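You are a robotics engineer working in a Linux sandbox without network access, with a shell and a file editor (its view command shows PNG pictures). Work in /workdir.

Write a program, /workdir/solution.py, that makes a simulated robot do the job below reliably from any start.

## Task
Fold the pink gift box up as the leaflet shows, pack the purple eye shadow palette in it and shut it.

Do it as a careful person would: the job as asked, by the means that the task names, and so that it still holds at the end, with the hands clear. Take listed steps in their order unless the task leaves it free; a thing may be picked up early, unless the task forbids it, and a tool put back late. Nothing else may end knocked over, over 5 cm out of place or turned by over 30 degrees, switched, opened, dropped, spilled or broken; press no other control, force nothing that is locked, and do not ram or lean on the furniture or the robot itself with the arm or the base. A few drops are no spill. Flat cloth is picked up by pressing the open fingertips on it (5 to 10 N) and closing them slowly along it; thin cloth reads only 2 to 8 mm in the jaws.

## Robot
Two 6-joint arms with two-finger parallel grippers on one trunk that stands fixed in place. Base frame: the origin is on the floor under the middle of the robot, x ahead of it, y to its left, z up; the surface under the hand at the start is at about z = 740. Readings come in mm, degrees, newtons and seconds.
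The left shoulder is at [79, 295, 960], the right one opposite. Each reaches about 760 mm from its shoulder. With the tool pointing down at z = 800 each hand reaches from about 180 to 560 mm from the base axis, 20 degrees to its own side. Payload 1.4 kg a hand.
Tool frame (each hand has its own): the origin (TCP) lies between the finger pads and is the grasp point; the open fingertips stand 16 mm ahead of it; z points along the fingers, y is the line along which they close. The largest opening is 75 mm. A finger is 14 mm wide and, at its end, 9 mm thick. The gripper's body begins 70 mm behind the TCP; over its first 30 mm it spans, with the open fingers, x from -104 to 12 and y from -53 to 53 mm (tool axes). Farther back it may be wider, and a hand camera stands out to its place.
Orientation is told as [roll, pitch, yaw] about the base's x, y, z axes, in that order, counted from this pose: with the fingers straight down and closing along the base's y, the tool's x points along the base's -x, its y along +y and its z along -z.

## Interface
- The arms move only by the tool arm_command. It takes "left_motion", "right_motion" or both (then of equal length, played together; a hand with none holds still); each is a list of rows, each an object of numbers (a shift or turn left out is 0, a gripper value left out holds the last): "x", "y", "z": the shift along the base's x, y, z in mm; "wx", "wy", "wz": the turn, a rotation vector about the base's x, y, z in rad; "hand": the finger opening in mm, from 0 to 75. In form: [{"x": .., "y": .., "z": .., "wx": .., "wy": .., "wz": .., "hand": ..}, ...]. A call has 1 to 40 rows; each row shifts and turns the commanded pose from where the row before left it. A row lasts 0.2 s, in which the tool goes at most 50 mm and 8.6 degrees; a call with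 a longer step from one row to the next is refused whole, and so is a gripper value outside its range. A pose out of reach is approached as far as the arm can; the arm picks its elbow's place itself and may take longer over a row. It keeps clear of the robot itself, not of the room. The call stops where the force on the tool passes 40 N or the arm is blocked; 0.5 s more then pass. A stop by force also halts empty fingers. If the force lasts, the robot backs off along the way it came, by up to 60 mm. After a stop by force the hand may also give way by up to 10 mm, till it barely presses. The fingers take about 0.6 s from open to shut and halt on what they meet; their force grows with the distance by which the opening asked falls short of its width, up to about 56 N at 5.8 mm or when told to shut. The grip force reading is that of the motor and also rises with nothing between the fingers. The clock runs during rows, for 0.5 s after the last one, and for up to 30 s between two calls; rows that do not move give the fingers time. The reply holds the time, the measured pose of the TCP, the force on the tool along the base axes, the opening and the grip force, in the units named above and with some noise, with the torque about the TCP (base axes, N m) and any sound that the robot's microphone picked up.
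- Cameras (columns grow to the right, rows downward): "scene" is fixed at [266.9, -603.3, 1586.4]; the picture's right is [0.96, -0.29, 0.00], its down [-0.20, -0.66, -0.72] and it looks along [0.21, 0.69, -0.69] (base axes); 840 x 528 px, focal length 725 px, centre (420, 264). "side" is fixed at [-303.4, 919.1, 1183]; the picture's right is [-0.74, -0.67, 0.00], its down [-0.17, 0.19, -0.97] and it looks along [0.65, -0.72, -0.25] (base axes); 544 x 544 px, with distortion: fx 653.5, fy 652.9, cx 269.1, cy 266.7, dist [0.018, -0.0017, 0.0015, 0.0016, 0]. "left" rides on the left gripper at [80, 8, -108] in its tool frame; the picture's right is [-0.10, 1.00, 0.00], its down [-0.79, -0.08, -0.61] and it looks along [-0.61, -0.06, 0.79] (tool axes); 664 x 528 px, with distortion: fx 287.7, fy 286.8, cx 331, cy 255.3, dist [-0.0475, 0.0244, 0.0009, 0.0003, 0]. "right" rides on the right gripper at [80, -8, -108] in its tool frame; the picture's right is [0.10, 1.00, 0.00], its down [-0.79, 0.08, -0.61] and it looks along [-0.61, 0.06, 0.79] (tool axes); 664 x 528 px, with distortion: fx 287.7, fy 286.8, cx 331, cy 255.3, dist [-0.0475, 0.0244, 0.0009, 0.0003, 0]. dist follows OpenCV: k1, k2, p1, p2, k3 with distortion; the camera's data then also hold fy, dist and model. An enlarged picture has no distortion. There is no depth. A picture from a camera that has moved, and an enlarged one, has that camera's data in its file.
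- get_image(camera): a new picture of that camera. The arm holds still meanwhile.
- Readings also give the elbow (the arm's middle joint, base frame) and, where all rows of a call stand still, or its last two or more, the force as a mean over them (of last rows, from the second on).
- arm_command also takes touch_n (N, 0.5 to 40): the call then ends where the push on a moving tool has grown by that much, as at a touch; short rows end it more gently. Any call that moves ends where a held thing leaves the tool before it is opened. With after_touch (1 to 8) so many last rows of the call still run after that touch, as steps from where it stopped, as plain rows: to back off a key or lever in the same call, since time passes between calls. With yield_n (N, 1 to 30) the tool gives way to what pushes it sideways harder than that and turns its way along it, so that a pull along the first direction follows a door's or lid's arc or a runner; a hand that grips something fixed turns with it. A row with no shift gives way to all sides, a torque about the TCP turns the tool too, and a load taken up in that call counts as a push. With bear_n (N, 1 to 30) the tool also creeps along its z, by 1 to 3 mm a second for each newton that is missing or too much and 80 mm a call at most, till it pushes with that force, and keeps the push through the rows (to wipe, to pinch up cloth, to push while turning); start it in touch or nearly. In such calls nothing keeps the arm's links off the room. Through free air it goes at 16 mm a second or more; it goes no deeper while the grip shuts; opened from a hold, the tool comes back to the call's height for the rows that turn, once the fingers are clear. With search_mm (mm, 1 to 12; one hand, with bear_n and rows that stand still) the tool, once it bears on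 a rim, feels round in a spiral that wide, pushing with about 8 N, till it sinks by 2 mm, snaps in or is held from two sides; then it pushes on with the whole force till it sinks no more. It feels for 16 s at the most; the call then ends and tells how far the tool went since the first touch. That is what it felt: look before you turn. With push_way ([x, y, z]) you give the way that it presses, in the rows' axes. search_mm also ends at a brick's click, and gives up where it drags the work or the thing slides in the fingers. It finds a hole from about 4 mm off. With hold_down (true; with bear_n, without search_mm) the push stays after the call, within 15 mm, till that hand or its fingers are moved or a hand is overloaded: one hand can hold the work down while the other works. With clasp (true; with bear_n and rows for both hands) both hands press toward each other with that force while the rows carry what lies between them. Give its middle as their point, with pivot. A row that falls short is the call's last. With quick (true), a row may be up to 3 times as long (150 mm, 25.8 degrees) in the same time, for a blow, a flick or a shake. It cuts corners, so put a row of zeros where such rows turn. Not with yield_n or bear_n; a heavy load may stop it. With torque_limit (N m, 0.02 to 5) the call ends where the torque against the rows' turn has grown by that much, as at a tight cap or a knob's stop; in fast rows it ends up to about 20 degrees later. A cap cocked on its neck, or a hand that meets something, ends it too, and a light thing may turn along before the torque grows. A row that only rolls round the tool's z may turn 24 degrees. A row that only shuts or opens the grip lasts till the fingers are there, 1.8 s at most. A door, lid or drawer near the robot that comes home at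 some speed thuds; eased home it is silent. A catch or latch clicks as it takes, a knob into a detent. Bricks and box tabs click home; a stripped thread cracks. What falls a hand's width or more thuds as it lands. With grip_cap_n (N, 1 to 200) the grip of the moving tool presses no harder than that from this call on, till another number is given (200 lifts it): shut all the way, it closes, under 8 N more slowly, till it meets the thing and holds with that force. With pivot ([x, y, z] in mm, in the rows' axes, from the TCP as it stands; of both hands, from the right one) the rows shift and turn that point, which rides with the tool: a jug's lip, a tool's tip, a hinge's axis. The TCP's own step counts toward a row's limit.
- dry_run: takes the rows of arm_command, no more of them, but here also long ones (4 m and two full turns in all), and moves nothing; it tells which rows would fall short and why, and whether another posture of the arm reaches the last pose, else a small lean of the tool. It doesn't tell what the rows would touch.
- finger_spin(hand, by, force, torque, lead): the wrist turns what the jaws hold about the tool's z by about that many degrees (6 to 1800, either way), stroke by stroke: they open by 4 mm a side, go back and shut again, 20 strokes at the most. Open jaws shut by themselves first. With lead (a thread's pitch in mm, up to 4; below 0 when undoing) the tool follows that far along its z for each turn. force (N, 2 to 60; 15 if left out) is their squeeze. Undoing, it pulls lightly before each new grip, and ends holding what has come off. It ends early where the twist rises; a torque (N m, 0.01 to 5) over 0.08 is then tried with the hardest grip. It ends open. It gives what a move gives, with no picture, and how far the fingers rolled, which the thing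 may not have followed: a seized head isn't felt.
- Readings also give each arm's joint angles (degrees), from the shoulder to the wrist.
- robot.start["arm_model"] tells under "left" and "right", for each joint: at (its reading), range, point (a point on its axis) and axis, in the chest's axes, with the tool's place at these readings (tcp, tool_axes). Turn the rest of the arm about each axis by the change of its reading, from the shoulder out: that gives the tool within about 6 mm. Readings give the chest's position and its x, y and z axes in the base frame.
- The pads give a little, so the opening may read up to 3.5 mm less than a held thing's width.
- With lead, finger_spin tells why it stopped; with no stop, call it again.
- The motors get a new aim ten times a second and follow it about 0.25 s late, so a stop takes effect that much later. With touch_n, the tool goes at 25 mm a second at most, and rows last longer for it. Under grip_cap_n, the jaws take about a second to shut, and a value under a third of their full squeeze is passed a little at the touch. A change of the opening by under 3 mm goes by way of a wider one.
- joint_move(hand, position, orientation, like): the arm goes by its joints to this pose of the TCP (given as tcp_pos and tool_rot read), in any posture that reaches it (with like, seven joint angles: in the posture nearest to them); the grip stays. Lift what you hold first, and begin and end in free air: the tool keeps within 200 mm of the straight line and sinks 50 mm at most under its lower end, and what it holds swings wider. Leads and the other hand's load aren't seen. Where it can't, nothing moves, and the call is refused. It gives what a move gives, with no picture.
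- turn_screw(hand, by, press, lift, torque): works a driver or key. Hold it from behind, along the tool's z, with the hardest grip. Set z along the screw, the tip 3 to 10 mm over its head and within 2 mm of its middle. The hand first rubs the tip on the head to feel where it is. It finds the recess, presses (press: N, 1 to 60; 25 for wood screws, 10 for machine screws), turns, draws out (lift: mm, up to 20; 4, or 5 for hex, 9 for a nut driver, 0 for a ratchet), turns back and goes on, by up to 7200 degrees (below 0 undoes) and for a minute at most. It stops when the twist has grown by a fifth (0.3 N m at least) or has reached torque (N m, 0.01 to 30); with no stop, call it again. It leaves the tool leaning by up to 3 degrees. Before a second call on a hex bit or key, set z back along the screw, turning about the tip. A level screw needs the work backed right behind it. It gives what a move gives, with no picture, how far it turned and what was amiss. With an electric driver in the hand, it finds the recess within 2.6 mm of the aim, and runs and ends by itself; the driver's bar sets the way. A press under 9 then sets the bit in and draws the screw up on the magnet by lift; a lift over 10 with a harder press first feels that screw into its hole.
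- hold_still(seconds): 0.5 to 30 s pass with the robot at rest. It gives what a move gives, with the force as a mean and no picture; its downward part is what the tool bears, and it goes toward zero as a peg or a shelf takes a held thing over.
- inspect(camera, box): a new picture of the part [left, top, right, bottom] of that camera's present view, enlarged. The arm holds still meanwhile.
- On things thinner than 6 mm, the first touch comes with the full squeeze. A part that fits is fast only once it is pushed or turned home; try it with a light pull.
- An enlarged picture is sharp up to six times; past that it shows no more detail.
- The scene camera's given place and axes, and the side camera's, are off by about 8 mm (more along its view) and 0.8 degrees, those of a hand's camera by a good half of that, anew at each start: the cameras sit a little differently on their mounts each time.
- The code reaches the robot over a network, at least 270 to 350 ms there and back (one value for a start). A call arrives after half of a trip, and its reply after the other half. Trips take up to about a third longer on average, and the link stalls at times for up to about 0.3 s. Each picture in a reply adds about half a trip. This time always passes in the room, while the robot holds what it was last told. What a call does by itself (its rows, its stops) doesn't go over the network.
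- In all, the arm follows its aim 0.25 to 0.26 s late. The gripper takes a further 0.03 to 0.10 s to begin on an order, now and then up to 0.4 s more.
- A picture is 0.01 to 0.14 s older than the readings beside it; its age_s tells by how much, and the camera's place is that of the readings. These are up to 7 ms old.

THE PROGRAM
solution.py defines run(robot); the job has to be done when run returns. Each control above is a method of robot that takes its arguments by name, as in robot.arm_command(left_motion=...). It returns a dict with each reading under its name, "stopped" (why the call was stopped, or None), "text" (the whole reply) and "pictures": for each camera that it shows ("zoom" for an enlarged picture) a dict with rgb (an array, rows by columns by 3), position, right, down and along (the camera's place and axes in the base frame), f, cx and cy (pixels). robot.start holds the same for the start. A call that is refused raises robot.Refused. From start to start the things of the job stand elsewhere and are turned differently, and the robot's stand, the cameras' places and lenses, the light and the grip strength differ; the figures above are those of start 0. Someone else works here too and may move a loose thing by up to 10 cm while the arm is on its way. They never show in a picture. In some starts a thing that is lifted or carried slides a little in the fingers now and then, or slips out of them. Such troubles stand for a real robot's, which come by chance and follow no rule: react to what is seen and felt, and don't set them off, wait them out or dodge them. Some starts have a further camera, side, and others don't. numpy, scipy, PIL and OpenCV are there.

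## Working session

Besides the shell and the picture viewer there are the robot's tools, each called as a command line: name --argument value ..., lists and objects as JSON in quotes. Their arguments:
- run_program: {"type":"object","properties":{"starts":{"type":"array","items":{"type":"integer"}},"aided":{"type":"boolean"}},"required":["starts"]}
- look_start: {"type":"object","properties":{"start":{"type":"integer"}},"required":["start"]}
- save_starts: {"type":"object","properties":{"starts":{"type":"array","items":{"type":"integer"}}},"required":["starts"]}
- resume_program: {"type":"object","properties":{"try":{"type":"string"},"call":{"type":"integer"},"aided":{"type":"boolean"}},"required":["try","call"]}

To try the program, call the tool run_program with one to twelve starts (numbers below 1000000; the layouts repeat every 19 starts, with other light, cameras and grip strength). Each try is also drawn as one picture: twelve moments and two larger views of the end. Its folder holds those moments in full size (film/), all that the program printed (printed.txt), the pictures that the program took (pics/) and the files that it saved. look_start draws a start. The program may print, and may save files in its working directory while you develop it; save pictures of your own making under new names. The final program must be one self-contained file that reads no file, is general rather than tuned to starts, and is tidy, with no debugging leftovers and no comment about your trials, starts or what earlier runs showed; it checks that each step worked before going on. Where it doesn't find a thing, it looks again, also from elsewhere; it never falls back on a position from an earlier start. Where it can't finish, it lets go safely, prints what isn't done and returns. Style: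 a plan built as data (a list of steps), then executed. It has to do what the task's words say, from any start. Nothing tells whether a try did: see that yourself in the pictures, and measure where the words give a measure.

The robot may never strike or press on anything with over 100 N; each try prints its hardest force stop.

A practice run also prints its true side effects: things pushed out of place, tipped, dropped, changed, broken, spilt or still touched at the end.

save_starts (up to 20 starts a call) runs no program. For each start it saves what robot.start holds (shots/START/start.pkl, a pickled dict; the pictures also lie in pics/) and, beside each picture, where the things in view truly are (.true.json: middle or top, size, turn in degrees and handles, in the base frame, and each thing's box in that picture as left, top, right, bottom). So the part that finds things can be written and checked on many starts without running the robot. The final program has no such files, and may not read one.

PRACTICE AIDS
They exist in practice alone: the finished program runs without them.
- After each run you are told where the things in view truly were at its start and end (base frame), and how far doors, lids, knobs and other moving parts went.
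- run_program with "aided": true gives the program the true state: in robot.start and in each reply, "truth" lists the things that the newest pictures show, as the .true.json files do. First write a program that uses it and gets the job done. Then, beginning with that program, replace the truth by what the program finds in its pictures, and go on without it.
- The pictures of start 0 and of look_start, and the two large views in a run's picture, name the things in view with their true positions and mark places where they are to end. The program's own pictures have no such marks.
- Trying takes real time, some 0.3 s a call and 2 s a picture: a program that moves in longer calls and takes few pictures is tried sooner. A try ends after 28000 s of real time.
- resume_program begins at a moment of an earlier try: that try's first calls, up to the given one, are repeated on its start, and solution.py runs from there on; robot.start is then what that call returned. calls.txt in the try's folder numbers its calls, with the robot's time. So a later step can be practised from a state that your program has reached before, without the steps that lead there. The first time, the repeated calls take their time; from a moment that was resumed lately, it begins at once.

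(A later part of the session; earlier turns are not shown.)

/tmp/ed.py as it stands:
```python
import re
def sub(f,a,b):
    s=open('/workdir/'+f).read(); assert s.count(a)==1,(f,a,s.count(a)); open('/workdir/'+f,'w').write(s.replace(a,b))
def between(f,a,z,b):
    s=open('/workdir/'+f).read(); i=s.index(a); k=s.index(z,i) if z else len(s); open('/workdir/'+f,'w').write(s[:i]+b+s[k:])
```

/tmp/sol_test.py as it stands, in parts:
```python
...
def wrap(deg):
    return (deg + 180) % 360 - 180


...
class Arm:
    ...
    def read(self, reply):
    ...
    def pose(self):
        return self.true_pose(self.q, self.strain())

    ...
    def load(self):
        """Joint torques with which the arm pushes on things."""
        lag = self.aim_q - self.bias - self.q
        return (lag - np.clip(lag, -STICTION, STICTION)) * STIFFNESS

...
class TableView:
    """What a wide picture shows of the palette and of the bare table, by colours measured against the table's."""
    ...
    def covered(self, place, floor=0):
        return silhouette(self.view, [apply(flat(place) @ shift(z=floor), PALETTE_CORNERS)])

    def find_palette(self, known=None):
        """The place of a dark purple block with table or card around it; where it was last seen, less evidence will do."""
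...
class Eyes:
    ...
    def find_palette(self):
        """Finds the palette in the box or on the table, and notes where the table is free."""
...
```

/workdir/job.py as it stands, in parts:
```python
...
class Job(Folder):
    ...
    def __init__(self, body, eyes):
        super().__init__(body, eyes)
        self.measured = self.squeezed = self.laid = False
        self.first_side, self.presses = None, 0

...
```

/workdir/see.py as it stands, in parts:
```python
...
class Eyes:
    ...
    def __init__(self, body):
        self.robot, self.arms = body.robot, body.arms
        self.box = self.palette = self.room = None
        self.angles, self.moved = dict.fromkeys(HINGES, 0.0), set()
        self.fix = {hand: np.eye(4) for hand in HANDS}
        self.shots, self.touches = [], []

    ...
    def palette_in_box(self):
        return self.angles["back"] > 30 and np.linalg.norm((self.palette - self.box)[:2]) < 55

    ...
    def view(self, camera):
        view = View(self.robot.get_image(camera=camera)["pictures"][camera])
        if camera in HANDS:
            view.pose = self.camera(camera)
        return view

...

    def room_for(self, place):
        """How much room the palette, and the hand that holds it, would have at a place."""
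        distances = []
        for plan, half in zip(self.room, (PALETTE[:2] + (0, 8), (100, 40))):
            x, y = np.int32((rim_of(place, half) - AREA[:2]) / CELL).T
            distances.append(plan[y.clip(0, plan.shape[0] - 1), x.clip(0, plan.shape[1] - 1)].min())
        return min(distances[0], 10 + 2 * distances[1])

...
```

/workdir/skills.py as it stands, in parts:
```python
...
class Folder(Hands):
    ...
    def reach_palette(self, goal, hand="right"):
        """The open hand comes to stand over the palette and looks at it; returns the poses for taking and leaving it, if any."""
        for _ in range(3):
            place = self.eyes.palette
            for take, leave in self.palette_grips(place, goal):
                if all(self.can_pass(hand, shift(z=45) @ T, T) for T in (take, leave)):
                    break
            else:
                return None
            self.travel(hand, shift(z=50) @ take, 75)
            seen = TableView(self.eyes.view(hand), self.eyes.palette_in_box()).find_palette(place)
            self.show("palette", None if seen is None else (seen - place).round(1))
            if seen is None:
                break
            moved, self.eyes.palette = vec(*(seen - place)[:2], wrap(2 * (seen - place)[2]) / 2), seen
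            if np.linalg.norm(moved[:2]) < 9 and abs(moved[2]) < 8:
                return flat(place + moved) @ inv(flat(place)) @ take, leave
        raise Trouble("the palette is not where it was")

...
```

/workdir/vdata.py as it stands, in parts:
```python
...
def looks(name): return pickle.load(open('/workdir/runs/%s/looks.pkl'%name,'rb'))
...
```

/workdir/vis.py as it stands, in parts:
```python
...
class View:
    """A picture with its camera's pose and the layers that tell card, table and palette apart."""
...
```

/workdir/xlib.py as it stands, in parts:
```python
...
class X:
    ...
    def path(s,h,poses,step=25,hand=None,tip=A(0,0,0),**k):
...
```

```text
start 182: the program ran to its end; ended at 1491 s after 514 calls; force stops 2, the hardest at 40 N; side effects: none; picture: runs/058_start182/film.png
truly, at the start (base frame, mm): pink gift box middle [536.0, 79.0, 741.0], turned 73.0 degrees; purple eye shadow palette middle [511.0, -124.0, 749.0], turned -180.0 degrees; pink gift box inside top [535.0, 80.0, 743.0], turned 73.0 degrees; pink gift box lid flap middle [327.0, 145.0, 741.0], turned to 0.0 degrees (shut 90.0, open 0.0); pink gift box lid middle [392.0, 124.0, 741.0], turned to -0.0 degrees (shut 90.0, open 0.0); pink gift box left lid wing middle [364.0, 42.0, 741.0], turned to 0.0 degrees (shut 90.0, open 0.0); pink gift box right lid wing middle [416.0, 209.0, 741.0], turned to 0.0 degrees (shut 90.0, open 0.0); pink gift box left back ear middle [433.0, 9.0, 741.0], turned to 0.0 degrees (shut 90.0, open 0.0); pink gift box back wall middle [462.0, 103.0, 741.0], turned to -0.0 degrees (shut 90.0, open 0.0); pink gift box left side middle [507.0, -14.0, 741.0], turned to -0.0 degrees (shut 90.0, open 0.0); folded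 lilac t-shirt middle [469.0, -384.0, 769.0], turned -89.0 degrees; pink gift box right back ear middle [492.0, 196.0, 741.0], turned to 0.0 degrees (shut 90.0, open 0.0); folded lilac t-shirt middle [486.0, -379.0, 749.0], turned -91.0 degrees; pink gift box left front ear middle [584.0, -38.0, 741.0], turned to -0.0 degrees (shut 90.0, open 0.0); pink gift box right side middle [566.0, 173.0, 741.0], turned to -0.0 degrees (shut 90.0, open 0.0); pink gift box front wall middle [611.0, 56.0, 741.0], turned to -0.0 degrees (shut 90.0, open 0.0)
truly, at the end (base frame, mm): pink gift box middle [377.0, 40.0, 741.0], turned -4.0 degrees; purple eye shadow palette middle [372.0, 43.0, 752.0], turned 176.0 degrees; pink gift box inside top [378.0, 42.0, 743.0], turned -4.0 degrees; folded lilac t-shirt middle [469.0, -384.0, 769.0], turned -89.0 degrees; pink gift box left back ear middle [329.0, 98.0, 763.0], turned to 89.3 degrees (shut 90.0, open 0.0); folded lilac t-shirt middle [486.0, -379.0, 749.0], turned -91.0 degrees; pink gift box back wall middle [382.0, 98.0, 763.0], turned to 87.1 degrees (shut 90.0, open 0.0); pink gift box wall top middle [373.0, -13.0, 785.0], turned to 90.2 degrees (shut 90.0, open 0.0); pink gift box right back ear middle [434.0, 90.0, 763.0], turned to 89.3 degrees (shut 90.0, open 0.0); pink gift box lid middle [378.0, 47.0, 784.0], turned to 93.7 degrees (shut 90.0, open 0.0); pink gift box front wall middle [373.0, -16.0, 763.0], turned to 89.3 degrees (shut 90.0, open 0.0); pink gift box left front ear middle [324.0, -9.0, 763.0], turned to 89.5 degrees (shut 90.0, open 0.0); pink gift box left lid wing middle [306.0, 51.0, 768.0], turned to 91.6 degrees (shut 90.0, open 0.0); pink gift box inner wall middle [374.0, -9.0, 763.0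], turned to 88.8 degrees (shut 90.0, open 0.0); pink gift box lid flap middle [374.0, -5.0, 766.0], turned to 85.8 degrees (shut 90.0, open 0.0); pink gift box right front ear middle [423.0, -17.0, 763.0], turned to 89.5 degrees (shut 90.0, open 0.0)
truly, parts that move: pink gift box lid flap turns from 90 (shut) to 0 (open) degrees: 0 at the start, 0 to 139.4 on the way, 85.8 at the end; pink gift box lid turns from 90 (shut) to 0 (open) degrees: -0 at the start, -0.1 to 93.8 on the way, 93.7 at the end; pink gift box left lid wing turns from 90 (shut) to 0 (open) degrees: 0 at the start, 0 to 158.4 on the way, 91.6 at the end; pink gift box right lid wing turns from 90 (shut) to 0 (open) degrees: 0 at the start, 0 to 162.7 on the way, 95.8 at the end; pink gift box left back ear turns from 90 (shut) to 0 (open) degrees: 0 at the start, -8.1 to 154.1 on the way, 89.3 at the end; pink gift box back wall turns from 90 (shut) to 0 (open) degrees: -0 at the start, -0.8 to 90.6 on the way, 87.1 at the end; pink gift box left side turns from 90 (shut) to 0 (open) degrees: -0 at the start, -0 to 139.7 on the way, 89.3 at the end; pink gift box right back ear turns from 90 (shut) to 0 (open) degrees: 0 at the start, -5 to 152.2 on the way, 89.3 at the end
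pack the palette: the fingers do not hold the palette
The box is folded, the palette is in it and the lid is shut.
```

```bash
cd /workdir; cat runs/058_start177/say.txt | cut -c1-200; python /tmp/ro.py 58 | cut -c1-200; sed -n '/^class TableView/,$p' track.py
```

```text
   BLANK [328. 163.   0.] err [-6.  4.  1.]
3 step slide the blank to the middle
   8 press [ 0. 82. -0.] tilt 0 F [ -0.  -0. -10.] w 0.0 g 43 
   BLANK [344. 119.  -5.] err [-4.  4. -1.]
13 step measure the arms
67 cal 24 3.7 [343.  116.4  -3.4] [0.1 0.1 0.  0.3 0.2 0.1] [-1.8  0.6] [-1.8  0.5]
   FIT 73 t=150 q 0.98 [343. 116.  -3.] err [-0. -0. -0.] 
   FIT 75 t=150 q 0.98 [343. 116.  -3.] err [-0.1 -0.1 -0. ] 
   PAL [236. -58.   2.] true [ 235.  -63. -178.] 749.0
76 step put the palette aside
76 park [ 510. -140.   80.] 34.15733786857469
80 palette [ -1. -10.   8.]
84 palette None
84 TROUBLE the palette is not where it was
   FIT 89 t=178 q 0.98 [343. 116.  -3.] err [-0.1 -0.4 -0. ] 
   PAL [236. -58.   0.] true [ 235.  -63. -178.] 749.0
90 step put the palette aside
90 park [ 510. -140.   80.] 34.15733786857469
94 palette None
94 TROUBLE the palette is not where it was
   FIT 99 t=199 q 0.98 [343. 116.  -3.] err [ 0.1 -0.6 -0.1] 
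   PAL [235. -58.  -0.] true [ 235.  -63. -178.] 749.0
100 step put the palette aside
100 park [ 510. -140.   80.] 34.15733786857469
104 palette None
104 TROUBLE the palette is not where it was
   FIT 109 t=219 q 0.98 [343. 116.  -3.] err [ 0.1 -0.3 -0. ] 
   PAL [236. -58.   0.] true [ 235.  -63. -178.] 749.0
110 step put the palette aside
110 park [ 510. -140.   80.] 34.15733786857469
114 palette None
114 TROUBLE the palette is not where it was
   FIT 119 t=240 q 0.98 [343. 116.  -3.] err [ 0.2 -0.4 -0. ] 
   PAL [236. -58.   2.] true [ 235.  -63. -178.] 749.0
120 step put the palette aside
120 park [ 510. -140.   80.] 34.15733786857469
124 palette None
124 TROUBLE the palette is not where it was
   FIT 129 t=261 q 0.98 [343. 116.  -3.] err [-0.  -0.4 -0.1] 
   PAL [236. -58.   1.] true [ 235.  -63. -178.] 749.0
130 step put the palette aside
130 park [ 510. -140.   80.] 34.15733786857469
134 palette None
134 TROUBLE the palette is not where it was
   FIT 139 t=280 q 0.98 [343. 116.  -3.] err [ 0.1 -0.5 -0. ] 
   PAL [236. -58.   0.] true [ 235.  -63. -178.] 749.0
58/171 e  1.2 mx 42 nip  12  91 25 | s77  19  53 86 |  39  75 89  -12 32 e 93/ 98 F  -9. |  55  94 91 |  80  84 88 | 102  77 90 n 2
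58/172 e  1.1 mx 41 nip  12  90 25 | s76  18  52 84 |  43  91 87   -9 24 e 89/ 89 F  -6. |  53  96 90 |  80  84 89 |  99  80 89 n 2
58/173 e  0.3 mx 30 nip  11  91 25 | s76  12  52 88 |  24  64 92  -17 43 e105/110 F -14. |  52  97 90 |  82  79 88 | 100  79 89 n 2
58/174 e -0.1 mx 42 nip  10  92 24 | s75  19  52 84 |  32  63 91  -16 40 e 98/109 F -12. |  52  97 90 |  80  84 88 | 104  75 90 n 2
58/175 e  2.3 mx 32 nip   6  97 24 | s77  13  56 86 |  26  71 91  -14 38 e 98/105 F -11. |  52  97 89 | 106  71 90 | 100  79 89 n 2
58/176 e  0.6 mx 39 nip  12  90 25 | s76  18  50 89 |  33  67 91  -14 38 e 97/105 F -11. |  64  89 88 |  84  79 88 | 104  71 89 n 4
58/178 e  0.4 mx 39 nip  10  93 24 | s76  17  52 85 |  29  66 91  -16 39 e 99/106 F -12. |  53  96 91 |  92  74 88 | 106  71 90 n 4
58/179 e  2.6 mx 34 nip   5  98 24 | s78  13  54 88 |  26  69 91  -14 39 e104/106 F -12. |  52  97 89 |  81  83 89 | 100  79 89 n 2
58/180 e  1.6 mx 41 nip  11  92 25 | s76  18  52 86 |  33  64 91  -14 39 e 99/106 F -12. |  52  97 91 |  82  83 89 |  98  81 89 n 2
58/181 e  0.9 mx 44 nip  11  92 26 | s76  20  53 82 |  32  66 91  -16 39 e 98/107 F -11. |  52  97 90 |  82  80 88 |  97  82 89 n 2
58/182 e  0.9 mx 37 nip   5  98 24 | s77  14  56 85 |  27  69 91  -16 39 e104/106 F -12. |  52  97 90 |  86  79 88 |  97  82 89 n 2
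class TableView:
    """What a wide picture shows of the palette and of the bare table, by colours measured against the table's."""

    def __init__(self, view, into_box=False):
        self.view = view
        plans = [from_above(view, layer) for layer in (view.magenta, view.warmth, view.light, view.peak)]
        (left, right), (low, high) = (np.reshape(WORKPLACE, (2, 2)) - AREA[:2]).T // CELL
        magenta, warmth, light, peak = (plan[low:high, left:right] for plan in plans)
        table = (magenta < 0.1) & (warmth > 0.05) & (peak > 70)
        self.sees_table = table.sum() > 50
        usual = [np.median(layer[table]) if self.sees_table else 0 for layer in (magenta, warmth, light)]
        magenta, warmth, light = view.magenta - usual[0], view.warmth - usual[1], view.light - usual[2]
        self.purple = ramp(magenta, 0.12, 0.25) * ramp(warmth, 0.1, 0.02) * ramp(warmth, -0.34, -0.27)
        self.purple *= ramp(light + 2 * warmth, -0.6, -0.8) * ramp(light, -0.25, -0.45) * ramp(view.peak, 15, 30)
        wood = (np.abs(magenta) < 0.1) & (np.abs(warmth) < 0.11)
        self.ground = (wood & (np.abs(light) < 0.6)) | ((view.pink > 0) & (light > -0.5))
        self.shadow = wood & (light > -1.3) & (light < 0)
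        self.coloured = (magenta > 0.1) & (view.peak > 50)
        if into_box:
            self.purple *= ramp(warmth, -0.02, -0.1)
            self.shadow |= (view.pink > 0) & (warmth > -0.04)

    def covered(self, place, floor=0):
        return silhouette(self.view, [apply(flat(place) @ shift(z=floor), PALETTE_CORNERS)])

    def find_palette(self, known=None):
        """The place of a dark purple block with table or card around it; where it was last seen, less evidence will do."""
        plan, found = from_above(self.view, self.purple - 0.5 * self.ground, TABLE + PALETTE[2]), []
        for yaw in range(0, 180, 10):
            score, middle = summit(match(plan, apply(rz(yaw), [PALETTE_CORNERS[[0, 2, 6, 4]]])[..., :2], 20))
            found.append((score, vec(*middle, yaw)))
        mask = cv2.GaussianBlur(self.purple, (0, 0), 1) - 0.3
        place = climb(lambda p: mask[self.covered(p) > 0].sum(), max(found, key=first)[1], (6, 3, 1))[1]
        inside = self.covered(place)
        if not self.sees_table or inside.sum() < 200:
            return None
        around = cv2.dilate(inside, np.ones((int(np.sqrt(inside.sum()) / 2) + 3,) * 2)) > inside
        least = 0.25 if known is not None and np.linalg.norm((place - known)[:2]) < 20 else 0.42
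        return place if self.purple[inside > 0].mean() > least and (self.ground | self.shadow)[around].mean() > 0.5 else None

    def palette_share(self, place):
        """How much of a palette that lay in the box at this place shows purple."""
        inside = self.covered(place, CARD) > 0
        return self.purple[inside].sum() / max(1, inside.sum())

    def room(self, palette):
        """Plans of the distance to anything but bare table, and to anything beyond the workplace that may be tall."""
        bare = self.ground | (cv2.dilate(self.covered(palette), np.ones((15, 15))) > 0)
        free, low = (cv2.medianBlur(np.uint8(from_above(self.view, mask) > 0.5), 5) for mask in (bare, bare | self.coloured))
        low[:, :int(CENTRE[0] + 100 - AREA[0]) // CELL] = 1
        return [CELL * cv2.distanceTransform(plan, cv2.DIST_L2, 5) for plan in (free, low)]
```

```bash
cd /workdir; export OMP_NUM_THREADS=1; cat > /tmp/v177.py <<'E'
import sys,pickle
sys.path.insert(0,'/workdir')
from job import *
def unpack(t):
    v=View.__new__(View); rgb=cv2.imdecode(t[0],1)
    v.__init__(dict(rgb=rgb,f=t[1],cx=t[2][0],cy=t[2][1],position=[0,0,0],right=[1,0,0],down=[0,1,0],along=[0,0,1])); v.pose=t[3]; return v
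if __name__=='__main__':
    L=pickle.load(open('/workdir/runs/058_start177/looks.pkl','rb')); ims=[]
    for l in L:
        if l['kind']=='right' and l['call'] in(76,80,84,94):
            v=unpack(l['views'][0]); t=TableView(v); im=v.rgb.copy(); m=t.covered(l['palette'])
            c,_=cv2.findContours(m,0,1); cv2.drawContours(im,c,-1,(0,255,0),1)
            k=np.dstack([t.purple*255,t.ground*150,t.shadow*150]).astype(np.uint8)
            ims.append(np.vstack([im,k])); print(l['call'],t.find_palette(l['palette']),t.sees_table,v.pose[:3,3],t.purple[m>0].mean())
    cv2.imwrite('/tmp/a.png',cv2.resize(np.hstack(ims),None,fx=.7,fy=.7,interpolation=cv2.INTER_AREA)[...,::-1])
E
sed -n '/^class View/,/^def /p' vis.py | head -60; python /tmp/v177.py
```

```text
class View:
    """A picture with its camera's pose and the layers that tell card, table and palette apart."""
    COARSE = 3

    def __init__(self, picture):
        self.f, self.c = vec(picture["f"], picture.get("fy", picture["f"])), vec(picture["cx"], picture["cy"])
        self.rgb = picture["rgb"]
        if "dist" in picture:
            K = np.array([(self.f[0], 0, self.c[0]), (0, self.f[1], self.c[1]), (0, 0, 1)])
            self.rgb = cv2.undistort(self.rgb, K, vec(*picture["dist"]))
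        u, _, v = np.linalg.svd(np.array([picture["right"], picture["down"], picture["along"]], float).T)
        self.pose = shift(*picture["position"])
        self.pose[:3, :3] = u @ v
        smooth = cv2.GaussianBlur(np.float32(self.rgb), (0, 0), 0.7)
        red, green, blue = np.moveaxis(np.log(smooth + 6), -1, 0)
        self.magenta, self.warmth, self.peak = red + blue - 2 * green, red - blue, smooth.max(2)
        self.light = (red + green + blue) / 3
        pink = np.clip((self.magenta - 0.14) / 0.2, -1, 1)
        sure = np.maximum(ramp(self.peak, 45, 70), ramp(self.magenta, 0.25, 0.35)) * ramp(self.warmth, 0.02, 0.1)
        self.pink = pink * np.where(pink > 0, sure, ramp(self.peak, 60, 85))
        table = (self.pink <= np.percentile(self.pink, 20) + 0.1)
        self.table_magenta, self.table_light = np.median(self.magenta[table]), np.percentile(self.light[table], 70)
        over = self.magenta - self.table_magenta
        card = ramp(over, 0.28, 0.4) * sure - ramp(over, 0.2, 0.08) * ramp(self.peak, 40, 65)
        h, w = np.array(pink.shape) // self.COARSE
        self.card, small = (cv2.resize(np.float32(layer[:h * self.COARSE, :w * self.COARSE]), (w, h), interpolation=cv2.INTER_AREA)
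                            for layer in (card, self.light))
        self.shade = small - self.table_light + 2.7
        self.steps = [np.clip(step / 0.25, -1, 1) for step in (small[2:] - small[:-2], small[:, 2:] - small[:, :-2])]

    def project(self, P):
        return self.c + self.f * P[..., :2] / np.maximum(P[..., 2:3], 1)

    def rays(self, uv):
        return np.c_[(uv - self.c) / self.f, np.ones(len(uv))]

    def shades(self, F):
        """How light each panel's visible face should be; F holds their poses in the camera's frame."""
        normals = F[:, :3, 2] * -np.sign((F[:, :3, 2] * F[:, :3, 3]).sum(1))[:, None]
        return normals @ self.pose[:3, :3].T @ LIGHT

    def likeness(self, panels):
        """How well a coarse drawing of panels that stand so, with their pale cut edges, agrees with the picture."""
        solid = inv(self.pose) @ panels
        F = faces(solid)
        P = np.concatenate([CORNERS @ T.transpose(0, 2, 1) for T in (F, solid, solid @ shift(z=CARD))], 1)
        uv = (self.project(P) + 0.5) / self.COARSE - 0.5
        low = np.clip(uv.min((0, 1)) - 2, 0, np.array(self.card.shape[::-1]) - 4).astype(int)
        high = np.clip(uv.max((0, 1)) + 3, low + 4, self.card.shape[::-1]).astype(int)
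        corners, shades = np.int32((uv - low) * 16), self.shades(F) + 2
        lying = (panels[:, 2] * CENTRES).sum(1) < TABLE + 4
        distance = np.linalg.norm((F[:, :3] @ CENTRES[:, :, None])[..., 0], axis=1)
        drawing = np.zeros((high - low)[::-1], np.float32)
        for i in np.argsort(-distance - 1000 * lying):
            if not lying[i] and NAMES[i].startswith(("wing", "flap", "side")):
                cv2.fillConvexPoly(drawing, cv2.convexHull(corners[i, 7:]), -1, shift=4)
            cv2.fillConvexPoly(drawing, corners[i, :7], float(shades[i]), shift=4)
        part = np.s_[low[1]:high[1], low[0]:high[0]]
        drawn = drawing > 0
        card, off = self.card[part][drawn], np.abs(self.shade[part][drawn] - drawing[drawn])Traceback (most recent call last):
  File "/tmp/v177.py", line 11, in <module>
    v=unpack(l['views'][0]); t=TableView(v); im=v.rgb.copy(); m=t.covered(l['palette'])
                               ~~~~~~~~~^^^
  File "/workdir/track.py", line 166, in __init__
    plans = [from_above(view, layer) for layer in (view.magenta, view.warmth, view.light, view.peak)]
             ~~~~~~~~~~^^^^^^^^^^^^^
  File "/workdir/track.py", line 13, in from_above
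    return np.float32(sample(np.float32(layer), view.project(P)) * (P[..., 2] > 20))
                                                ~~~~~~~~~~~~^^^
  File "/workdir/vis.py", line 130, in project
    return self.c + self.f * P[..., :2] / np.maximum(P[..., 2:3], 1)
                    ~~~~~~~^~~~~~~~~~~~
ValueError: operands could not be broadcast together with shapes (2,2) (250,225,2) 
```

```bash
cd /workdir; export OMP_NUM_THREADS=1; sed -i 's/f=t\[1\],cx/f=t[1][0],fy=t[1][1],cx/' /tmp/v177.py; python /tmp/v177.py
```

```text
76 [236.  -58.    1.5] True [ 308.74958112 -376.63268689 1095.10925649] 0.6208272
80 [235.  -68.    9.5] True [177.84102465 -66.79373932 932.09841557] 0.28998625
84 None True [178.48468737 -84.81268621 931.4266746 ] 0.029573299
94 None True [178.54759327 -63.64172196 932.95407057] 0.025173794
```

View /tmp/a.png

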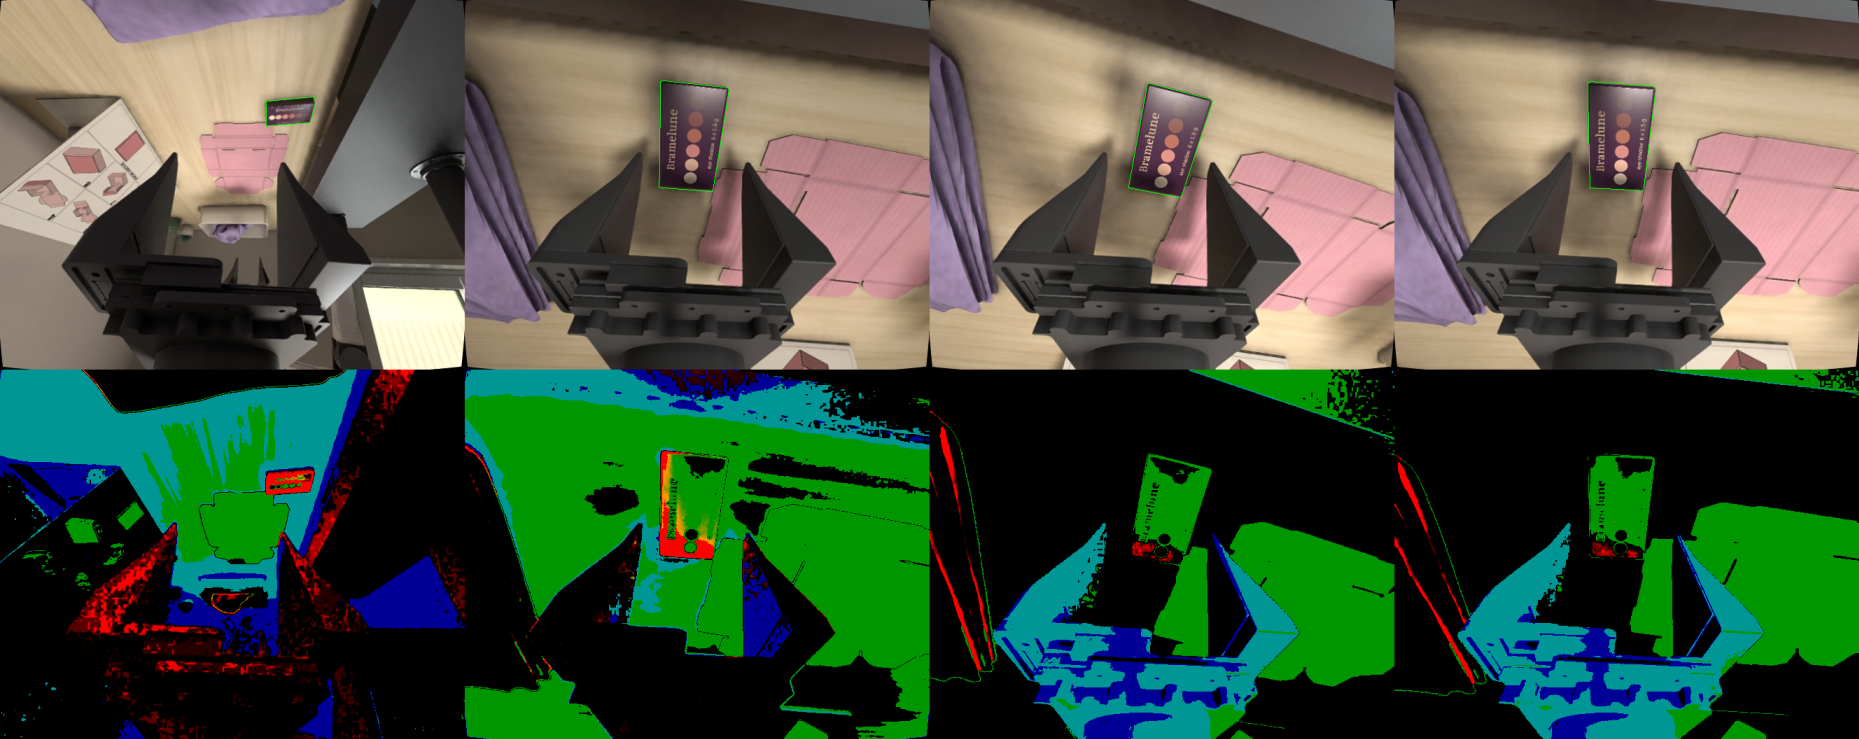

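```bash
cd /workdir; export OMP_NUM_THREADS=1; grep -n "WORKPLACE\|^AREA\|^CELL" track.py vis.py | head; cat > /tmp/pv.py <<'E'
import sys,pickle,glob,re
sys.path.insert(0,'/workdir'); sys.path.insert(0,'/tmp')
from v177 import *
np.set_printoptions(suppress=True,precision=1,linewidth=200)
def collect():
    out=[]
    for d in sorted(glob.glob('/workdir/runs/0[5-9][0-9]_start*'))+sorted(glob.glob('/workdir/runs/047_start*')):
        try: L=pickle.load(open(d+'/looks.pkl','rb')); say=open(d+'/say.txt').read()
        except Exception: continue
        hover={int(m) for m in re.findall(r'^(\d+) palette',say,re.M)}; pal={int(m) for m in re.findall(r'^(\d+) step (?:put the pal|pack)',say,re.M)}
        for l in L:
            if l['kind']=='right' and (l['call'] in hover or l['call'] in pal) and not np.isnan(l['palette'][0]):
                inbox=l['before'][1]['back']>30 and np.linalg.norm((l['palette']-l['box'])[:2])<55
                out.append((d[14:],l['call'],l['call'] in hover,inbox,l['views'][0],l['palette']))
    pickle.dump(out,open('/tmp/pv.pkl','wb'))
if __name__=='__main__':
    if len(sys.argv)>1: collect()
    D=pickle.load(open('/tmp/pv.pkl','rb')); E={True:[],False:[]}; S=[]
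    for name,c,hover,inbox,v,true in D:
        if inbox and not hover: continue
        t=TableView(unpack(v),inbox); p=t.find_palette(true); m=t.covered(true); share=t.purple[m>0].mean() if m.sum() else -1
        if p is None: print('NONE',name,c,hover,inbox,true,'%.2f'%share); continue
        e=p-true; e[2]=wrap(2*e[2])/2; E[hover].append(e); S.append(share)
        if np.linalg.norm(e[:2])>(5 if hover else 9) or abs(e[2])>5 or share<0.4: print(name,c,hover,inbox,true,e,'%.2f'%share)
    for k,e in E.items(): print(k,len(e),np.mean(e,0),np.std(e,0))
    print(np.percentile(S,[0,5,25,50])*100)
E
time python /tmp/pv.py c
```

```text
track.py:3:CELL, AREA, WORKPLACE = 4, (0, -400, 900, 600), (290, -240, 640, 160)
track.py:167:        (left, right), (low, high) = (np.reshape(WORKPLACE, (2, 2)) - AREA[:2]).T // CELL
050_start58 90 False False [ 615.7  -95.7 -170.2] [2.3 4.7 7.7] 0.60
050_start58 496 True False [547.7 -89.5 -81.2] [ 4.3 -3.5 -0.3] 0.64
050_start64 471 True False [ 545.5  -45.5 -119.3] [3.5 8.5 0.8] 0.68
050_start65 86 False False [ 581.7  -23.5 -179.9] [4.3 7.5 7.9] 0.57
050_start65 94 True False [ 516.8  -85.7 -179.9] [ 6.2  0.7 -0.1] 0.72
050_start65 98 True False [ 516.8  -85.7 -179.9] [10.2  0.7 -0.1] 0.69
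050_start67 97 True False [ 609.5 -157.8  -30.1] [ 5.5 -1.2  0.6] 0.71
050_start67 484 True False [ 567.5 -161.7  -60.1] [ 3.5  3.7 -0.4] 0.66
050_start70 82 True False [435.5 -26.5 171.8] [5.5 0.5 0.2] 0.67
050_start70 86 True False [435.5 -26.5 171.8] [ 6.5 -0.5  0.7] 0.66
050_start70 467 True False [ 518.3  -94.7 -100.2] [1.7 4.7 0.7] 0.69
054_start103 88 False False [582.7 -24.9 179.9] [2.3 4.9 6.1] 0.57
054_start103 518 True False [ 526.6  -83.7 -104.1] [ 2.4  4.7 -0.4] 0.71
054_start108 80 True False [433.9 -26.5 171.7] [6.1 0.5 0.3] 0.64
054_start108 84 True False [433.9 -26.5 171.7] [ 6.1 -0.5  0.3] 0.64
054_start108 461 True False [515.5 -90.   98.7] [3.5 4.  0.3] 0.66
054_start114 106 False False [478.6 -53.3  95.8] [0.4 9.3 0.2] 0.59
054_start114 110 True False [478.6 -53.3  95.8] [ 1.4  5.3 -0.3] 0.61
055_start121 483 True False [ 555.3  -43.5 -141.3] [2.7 5.5 0.8] 0.71
055_start121 502 True True [380.   49.2 179.7] [5.  2.8 0.3] 0.64
055_start121 522 True True [380.   49.2 179.7] [5.  2.8 0.3] 0.64
055_start123 94 True False [445.5 -58.7  32.7] [3.5 3.7 0.3] 0.70
055_start123 509 True False [526.4 -83.1  59.7] [5.6 7.1 0.3] 0.66
055_start123 530 True True [361.   45.7  -3.3] [5.  1.3 0.3] 0.68
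055_start123 542 True True [361.   45.7  -3.3] [5.  2.3 0.3] 0.66
055_start123 554 True True [361.   45.7  -3.3] [5.  3.3 0.3] 0.64
055_start124 76 False False [ 611.7 -156.3  -29.8] [ 2.3  2.3 -6.2] 0.60
055_start128 504 True False [ 504.7 -123.3 -120.8] [4.3 7.3 0.8] 0.71
055_start128 525 True True [384.2  37.1 177.2] [3.8 3.9 1.3] 0.67
055_start128 537 True True [384.2  37.1 177.2] [4.8 2.9 0.3] 0.66
055_start128 573 True True [384.2  37.1 177.2] [ 5.8  2.9 -0.2] 0.65
055_start129 76 False False [254.5 -56.  149.3] [ 1.5  2.  -5.3] 0.61
055_start129 477 True False [ 594.4 -150.9   99.3] [-4.4 -0.1  8.2] 0.63
056_start141 103 False False [660.7 -44.8 179. ] [7.3 8.8 4. ] 0.56
056_start141 114 False False [598.1 -67.9 179. ] [5.9 7.9 2.5] 0.58
056_start141 118 True False [598.1 -67.9 179. ] [5.9 4.9 0.5] 0.69
056_start143 103 False False [ 672.1 -185.9  -31.4] [8.9 7.9 1.4] 0.58
056_start143 114 False False [ 623.  -207.5  -31.4] [7.  6.5 1.4] 0.62
057_start152 480 True True [368.6  27.3  -0.4] [5.4 1.7 0.9] 0.65
057_start152 498 True True [371.9  68.3   1.6] [ 7.1  2.7 -0.6] 0.61
057_start154 491 True False [ 479.2 -178.7  178.3] [5.8 0.7 0.7] 0.73
057_start154 495 True False [ 479.2 -178.7  178.3] [ 5.8 -1.3  0.2] 0.73
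057_start154 514 True True [404.4  29.7 176.3] [-1.4 18.3 10.7] 0.51
NONE 057_start154 524 True True [404.4  29.7 176.3] 0.60
057_start154 528 True True [404.4  29.7 176.3] [8.6 2.3 1.2] 0.65
057_start154 532 True True [404.4  29.7 176.3] [7.6 2.3 2.2] 0.67
NONE 057_start154 542 True True [404.4  29.7 176.3] 0.50
057_start154 552 True True [404.4  29.7 176.3] [ 1.6 12.3  4.7] 0.62
057_start154 556 True True [404.4  29.7 176.3] [10.6  0.3 -2.3] 0.64
057_start154 560 True True [404.4  29.7 176.3] [7.6 2.3 3.2] 0.64
NONE 057_start154 570 True True [404.4  29.7 176.3] 0.58
057_start154 574 True True [404.4  29.7 176.3] [6.6 1.3 0.7] 0.67
057_start154 578 True True [404.4  29.7 176.3] [6.6 2.3 4.2] 0.67
057_start161 90 True False [443.8 -58.6  32.3] [7.2 3.6 0.7] 0.69
057_start161 639 True False [524.5 -85.5  59.3] [5.5 8.5 0.7] 0.67
057_start161 655 True False [497.8 -58.2  49.3] [5.2 5.2 1.7] 0.67
058_start171 496 True False [527.9 -83.4  60.4] [ 4.1  6.4 -0.4] 0.70
058_start172 495 True False [557.7 -91.3 141.2] [ 5.3  3.3 -0.2] 0.67
058_start177 80 True False [ 234.9  -62.7 -178.4] [ 0.1 -5.3  7.9] 0.29
NONE 058_start177 84 True False [ 234.9  -62.7 -178.4] 0.03
NONE 058_start177 94 True False [ 234.9  -62.7 -178.4] 0.03
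NONE 058_start177 104 True False [ 234.9  -62.7 -178.4] 0.04
NONE 058_start177 114 True False [ 234.9  -62.7 -178.4] 0.03
NONE 058_start177 124 True False [ 234.9  -62.7 -178.4] 0.04
NONE 058_start177 134 True False [ 234.9  -62.7 -178.4] 0.03
058_start178 505 True False [ 584.7  -85.1 -120.7] [ 0.3  7.1 -0.8] 0.71
058_start178 509 True False [ 590.9  -92.9 -120.7] [1.1 4.9 0.2] 0.76
058_start179 86 False False [581.3 -25.5 179.9] [3.7 9.5 3.6] 0.52
058_start179 105 True False [ 576.1  -12.6 -175.1] [ 2.9  4.6 -0.9] 0.72
058_start180 507 True False [526.3 -84.9  59.8] [2.7 4.9 1.2] 0.73
047_start38 93 True False [478.  -53.8  95.6] [ 2.   4.8 -0.1] 0.67
047_start38 515 True False [524.9 -74.1  58.6] [8.1 9.1 0.9] 0.62
047_start39 86 False False [ 616.7  -95.7 -170.1] [2.3 1.7 6.1] 0.64
047_start40 537 True False [ 403.3 -172.   179.2] [ 5.7 -0.   0.8] 0.74
047_start47 83 True False [445.8 -59.2  32.5] [4.2 3.2 0.5] 0.69
047_start47 443 True False [525.5 -84.9  59.5] [ 3.5  4.9 -0. ] 0.71
047_start54 82 True False [ 444.6  -46.7 -144.2] [5.4 4.7 1.2] 0.72
047_start54 460 True False [ 514.1  -85.8 -123.2] [4.9 5.8 0.7] 0.72
True 180 [2.4 1.6 0.3] [2.7 2.8 1.4]
False 138 [2.4 4.1 0.4] [2.2 2.1 2.4]
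[29.  58.8 64.  67.4]
real	1m12.811s
user	1m8.093s
sys	0m2.867s
```

```bash
cd /workdir; export OMP_NUM_THREADS=1; python - <<'E'
import sys; sys.path.insert(0,'/tmp')
from ed import *
sub('track.py','''        table = (magenta < 0.1) & (warmth > 0.05) & (peak > 70)
''','''        table = (magenta < 0.1) & (warmth > 0.05) & (peak > max(70, 0.55 * np.percentile(peak, 97)))
''')
E
python /tmp/pv.py > /tmp/pv1.txt; grep "NONE\|177" /tmp/pv1.txt; tail -3 /tmp/pv1.txt; awk '$NF<0.5' /tmp/pv1.txt; python /tmp/v177.py
```

```text
055_start128 525 True True [384.2  37.1 177.2] [3.8 3.9 1.3] 0.67
055_start128 537 True True [384.2  37.1 177.2] [4.8 2.9 0.3] 0.66
055_start128 573 True True [384.2  37.1 177.2] [ 5.8  2.9 -0.2] 0.65
NONE 057_start154 524 True True [404.4  29.7 176.3] 0.61
NONE 057_start154 542 True True [404.4  29.7 176.3] 0.51
True 187 [2.3 1.7 0.4] [2.7 3.  1.5]
False 138 [2.4 4.1 0.4] [2.2 2.1 2.4]
[46.6 57.7 64.1 67.7]
76 [236.  -58.    1.5] True [ 308.74958112 -376.63268689 1095.10925649] 0.62168187
80 [234.  -63.    2.5] True [177.84102465 -66.79373932 932.09841557] 0.54298985
84 [235. -63.   2.] True [178.48468737 -84.81268621 931.4266746 ] 0.48498392
94 [236.  -63.    1.5] True [178.54759327 -63.64172196 932.95407057] 0.57165575
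```

View /tmp/a.png

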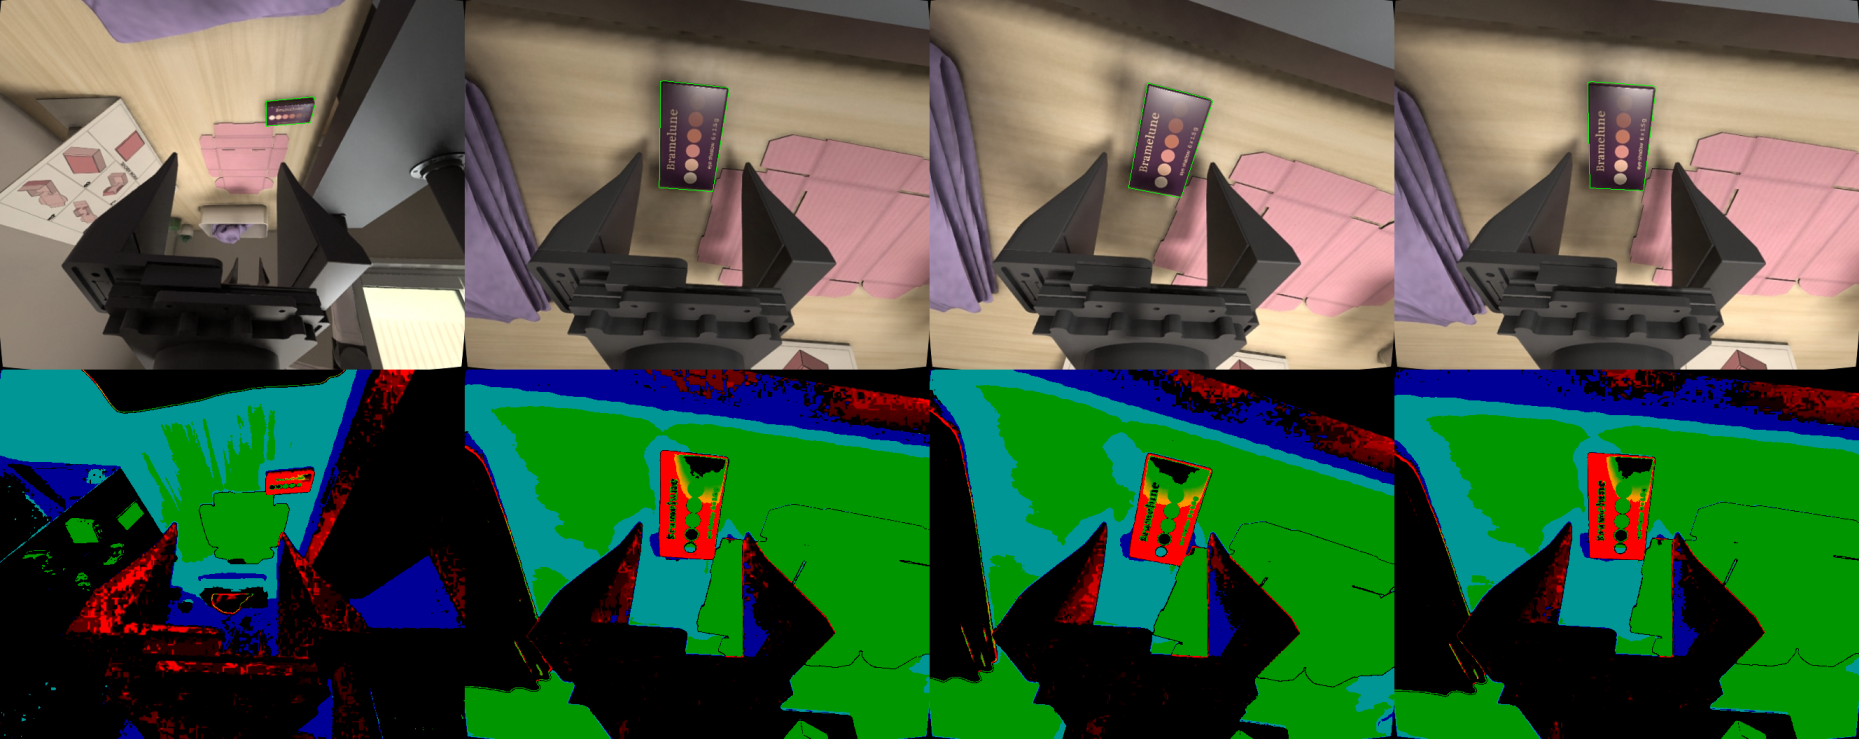

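```bash
cd /workdir; export OMP_NUM_THREADS=1; python - <<'E'
import sys; sys.path.insert(0,'/tmp')
from ed import *
sub('see.py','''        self.box = self.palette = self.room = None
''','''        self.box = self.palette = self.doubted = self.room = None
''')
sub('see.py','''    def room_for(self, place):''','''    def palette_below(self, hand):
        """The palette's place as a hand over it sees it. If glare hides it, two looks from afar that agree will do."""
        seen = TableView(self.view(hand), self.palette_in_box()).find_palette(self.palette)
        if seen is None and self.doubted is not None and np.linalg.norm((self.palette - self.doubted)[:2]) < 8:
            seen = self.palette
        self.doubted = self.palette if seen is None else None
        return seen

    def room_for(self, place):''')
sub('skills.py','''            seen = TableView(self.eyes.view(hand), self.eyes.palette_in_box()).find_palette(place)
''','''            seen = self.eyes.palette_below(hand)
''')
E
python /tmp/ro3.py 58; cat > /tmp/sv.py <<'E'
import sys,pickle,glob,json
sys.path.insert(0,'/workdir')
from job import *
np.set_printoptions(suppress=True,precision=1,linewidth=200)
bad=0;n=0
for d in sorted(glob.glob('/workdir/shots/*')):
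    st=pickle.load(open(d+'/start.pkl','rb')); f=glob.glob(d+'/pics/*scene.true.json')
    if not f: continue
    J=json.load(open(f[0])); J=J if isinstance(J,list) else next(v for v in J.values() if isinstance(v,list))
    t=[x for x in J if 'palette' in x['name']]
    if not t: continue
    p=TableView(View(st['pictures']['scene'])).find_palette(); n+=1
    c=t[0].get('centre') or t[0].get('middle')
    if p is None or np.linalg.norm(p[:2]-c[:2])>45: bad+=1; print(d,p,c)
print(bad,n)
E
python /tmp/sv.py
```

```text
171 -10  32 t-15 w34 ( 39  75 89 e 98) |  -9  30 t-15 w34 ( 39  78 87 e 95) |   0  17 t-12 w33 ( 40  97 88 e 90) |   1   2 t  3 w31 ( 55  94 91 e 92) None dt 2.5
172  -7  24 t-14 w34 ( 43  91 87 e 89) |  -6  23 t-14 w34 ( 44  90 87 e 89) |  -6  23 t-14 w34 ( 45  90 87 e 89) |  -2   2 t  2 w31 ( 53  96 90 e 90) None dt 2.4
173 -14  40 t-16 w33 ( 24  64 92 e110) | -13  38 t-16 w33 ( 24  70 90 e109) |  -5  27 t-13 w33 ( 26  97 87 e 90) |   0   1 t  2 w31 ( 52  97 90 e 90) None dt 2.2
174 -13  39 t-16 w34 ( 32  63 91 e109) | -13  38 t-16 w34 ( 32  64 91 e109) |   1  18 t-12 w34 ( 37  96 88 e 90) |  -1   2 t  2 w31 ( 52  97 90 e 90) None dt 2.3
175 -11  36 t-16 w34 ( 26  71 91 e105) | -11  36 t-16 w34 ( 26  72 91 e105) |  -6  23 t-14 w34 ( 33  98 88 e 90) |  -4   1 t  1 w31 ( 52  97 89 e 90) None dt 2.2
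176 -12  37 t-15 w34 ( 33  67 91 e105) | -12  37 t-15 w34 ( 33  68 91 e104) |   1  17 t-12 w33 ( 39  97 88 e 90) |  -3   2 t  2 w30 ( 64  89 88 e 89) None dt 2.9
178 -13  38 t-16 w34 ( 29  66 91 e106) | -13  37 t-16 w34 ( 30  67 91 e106) |   5  14 t-11 w33 ( 45  97 88 e 90) |   3   2 t  3 w31 ( 53  96 91 e 92) None dt 2.2
179 -12  38 t-16 w34 ( 26  69 91 e106) | -12  37 t-16 w34 ( 26  71 91 e106) |  -6  25 t-14 w34 ( 31  98 88 e 90) |  -7   2 t  1 w31 ( 52  97 89 e 90) None dt 2.3
180 -12  38 t-15 w34 ( 33  64 91 e106) | -11  37 t-15 w34 ( 33  66 91 e105) |   2  17 t-12 w33 ( 39  97 88 e 90) |   1   2 t  2 w31 ( 52  97 91 e 90) None dt 2.4
181 -13  38 t-16 w34 ( 32  66 91 e107) | -13  37 t-15 w34 ( 34  67 90 e106) |   1  19 t-12 w33 ( 39  95 88 e 90) |   1   2 t  2 w31 ( 52  97 90 e 90) None dt 2.2
182 -13  38 t-16 w33 ( 27  69 91 e106) | -12  35 t-16 w33 ( 27  74 91 e105) |  -7  27 t-14 w33 ( 35  91 87 e 89) |  -3   2 t  1 w31 ( 52  97 90 e 90) None dt 2.2
/workdir/shots/13 None [438.0, -26.0, 749.0]
/workdir/shots/14 None [325.0, -142.0, 749.0]
/workdir/shots/15 None [258.0, -57.0, 749.0]
/workdir/shots/16 None [445.0, -50.0, 749.0]
/workdir/shots/7 None [352.0, -36.0, 749.0]
/workdir/shots/9 None [440.0, -57.0, 749.0]
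6 19
```

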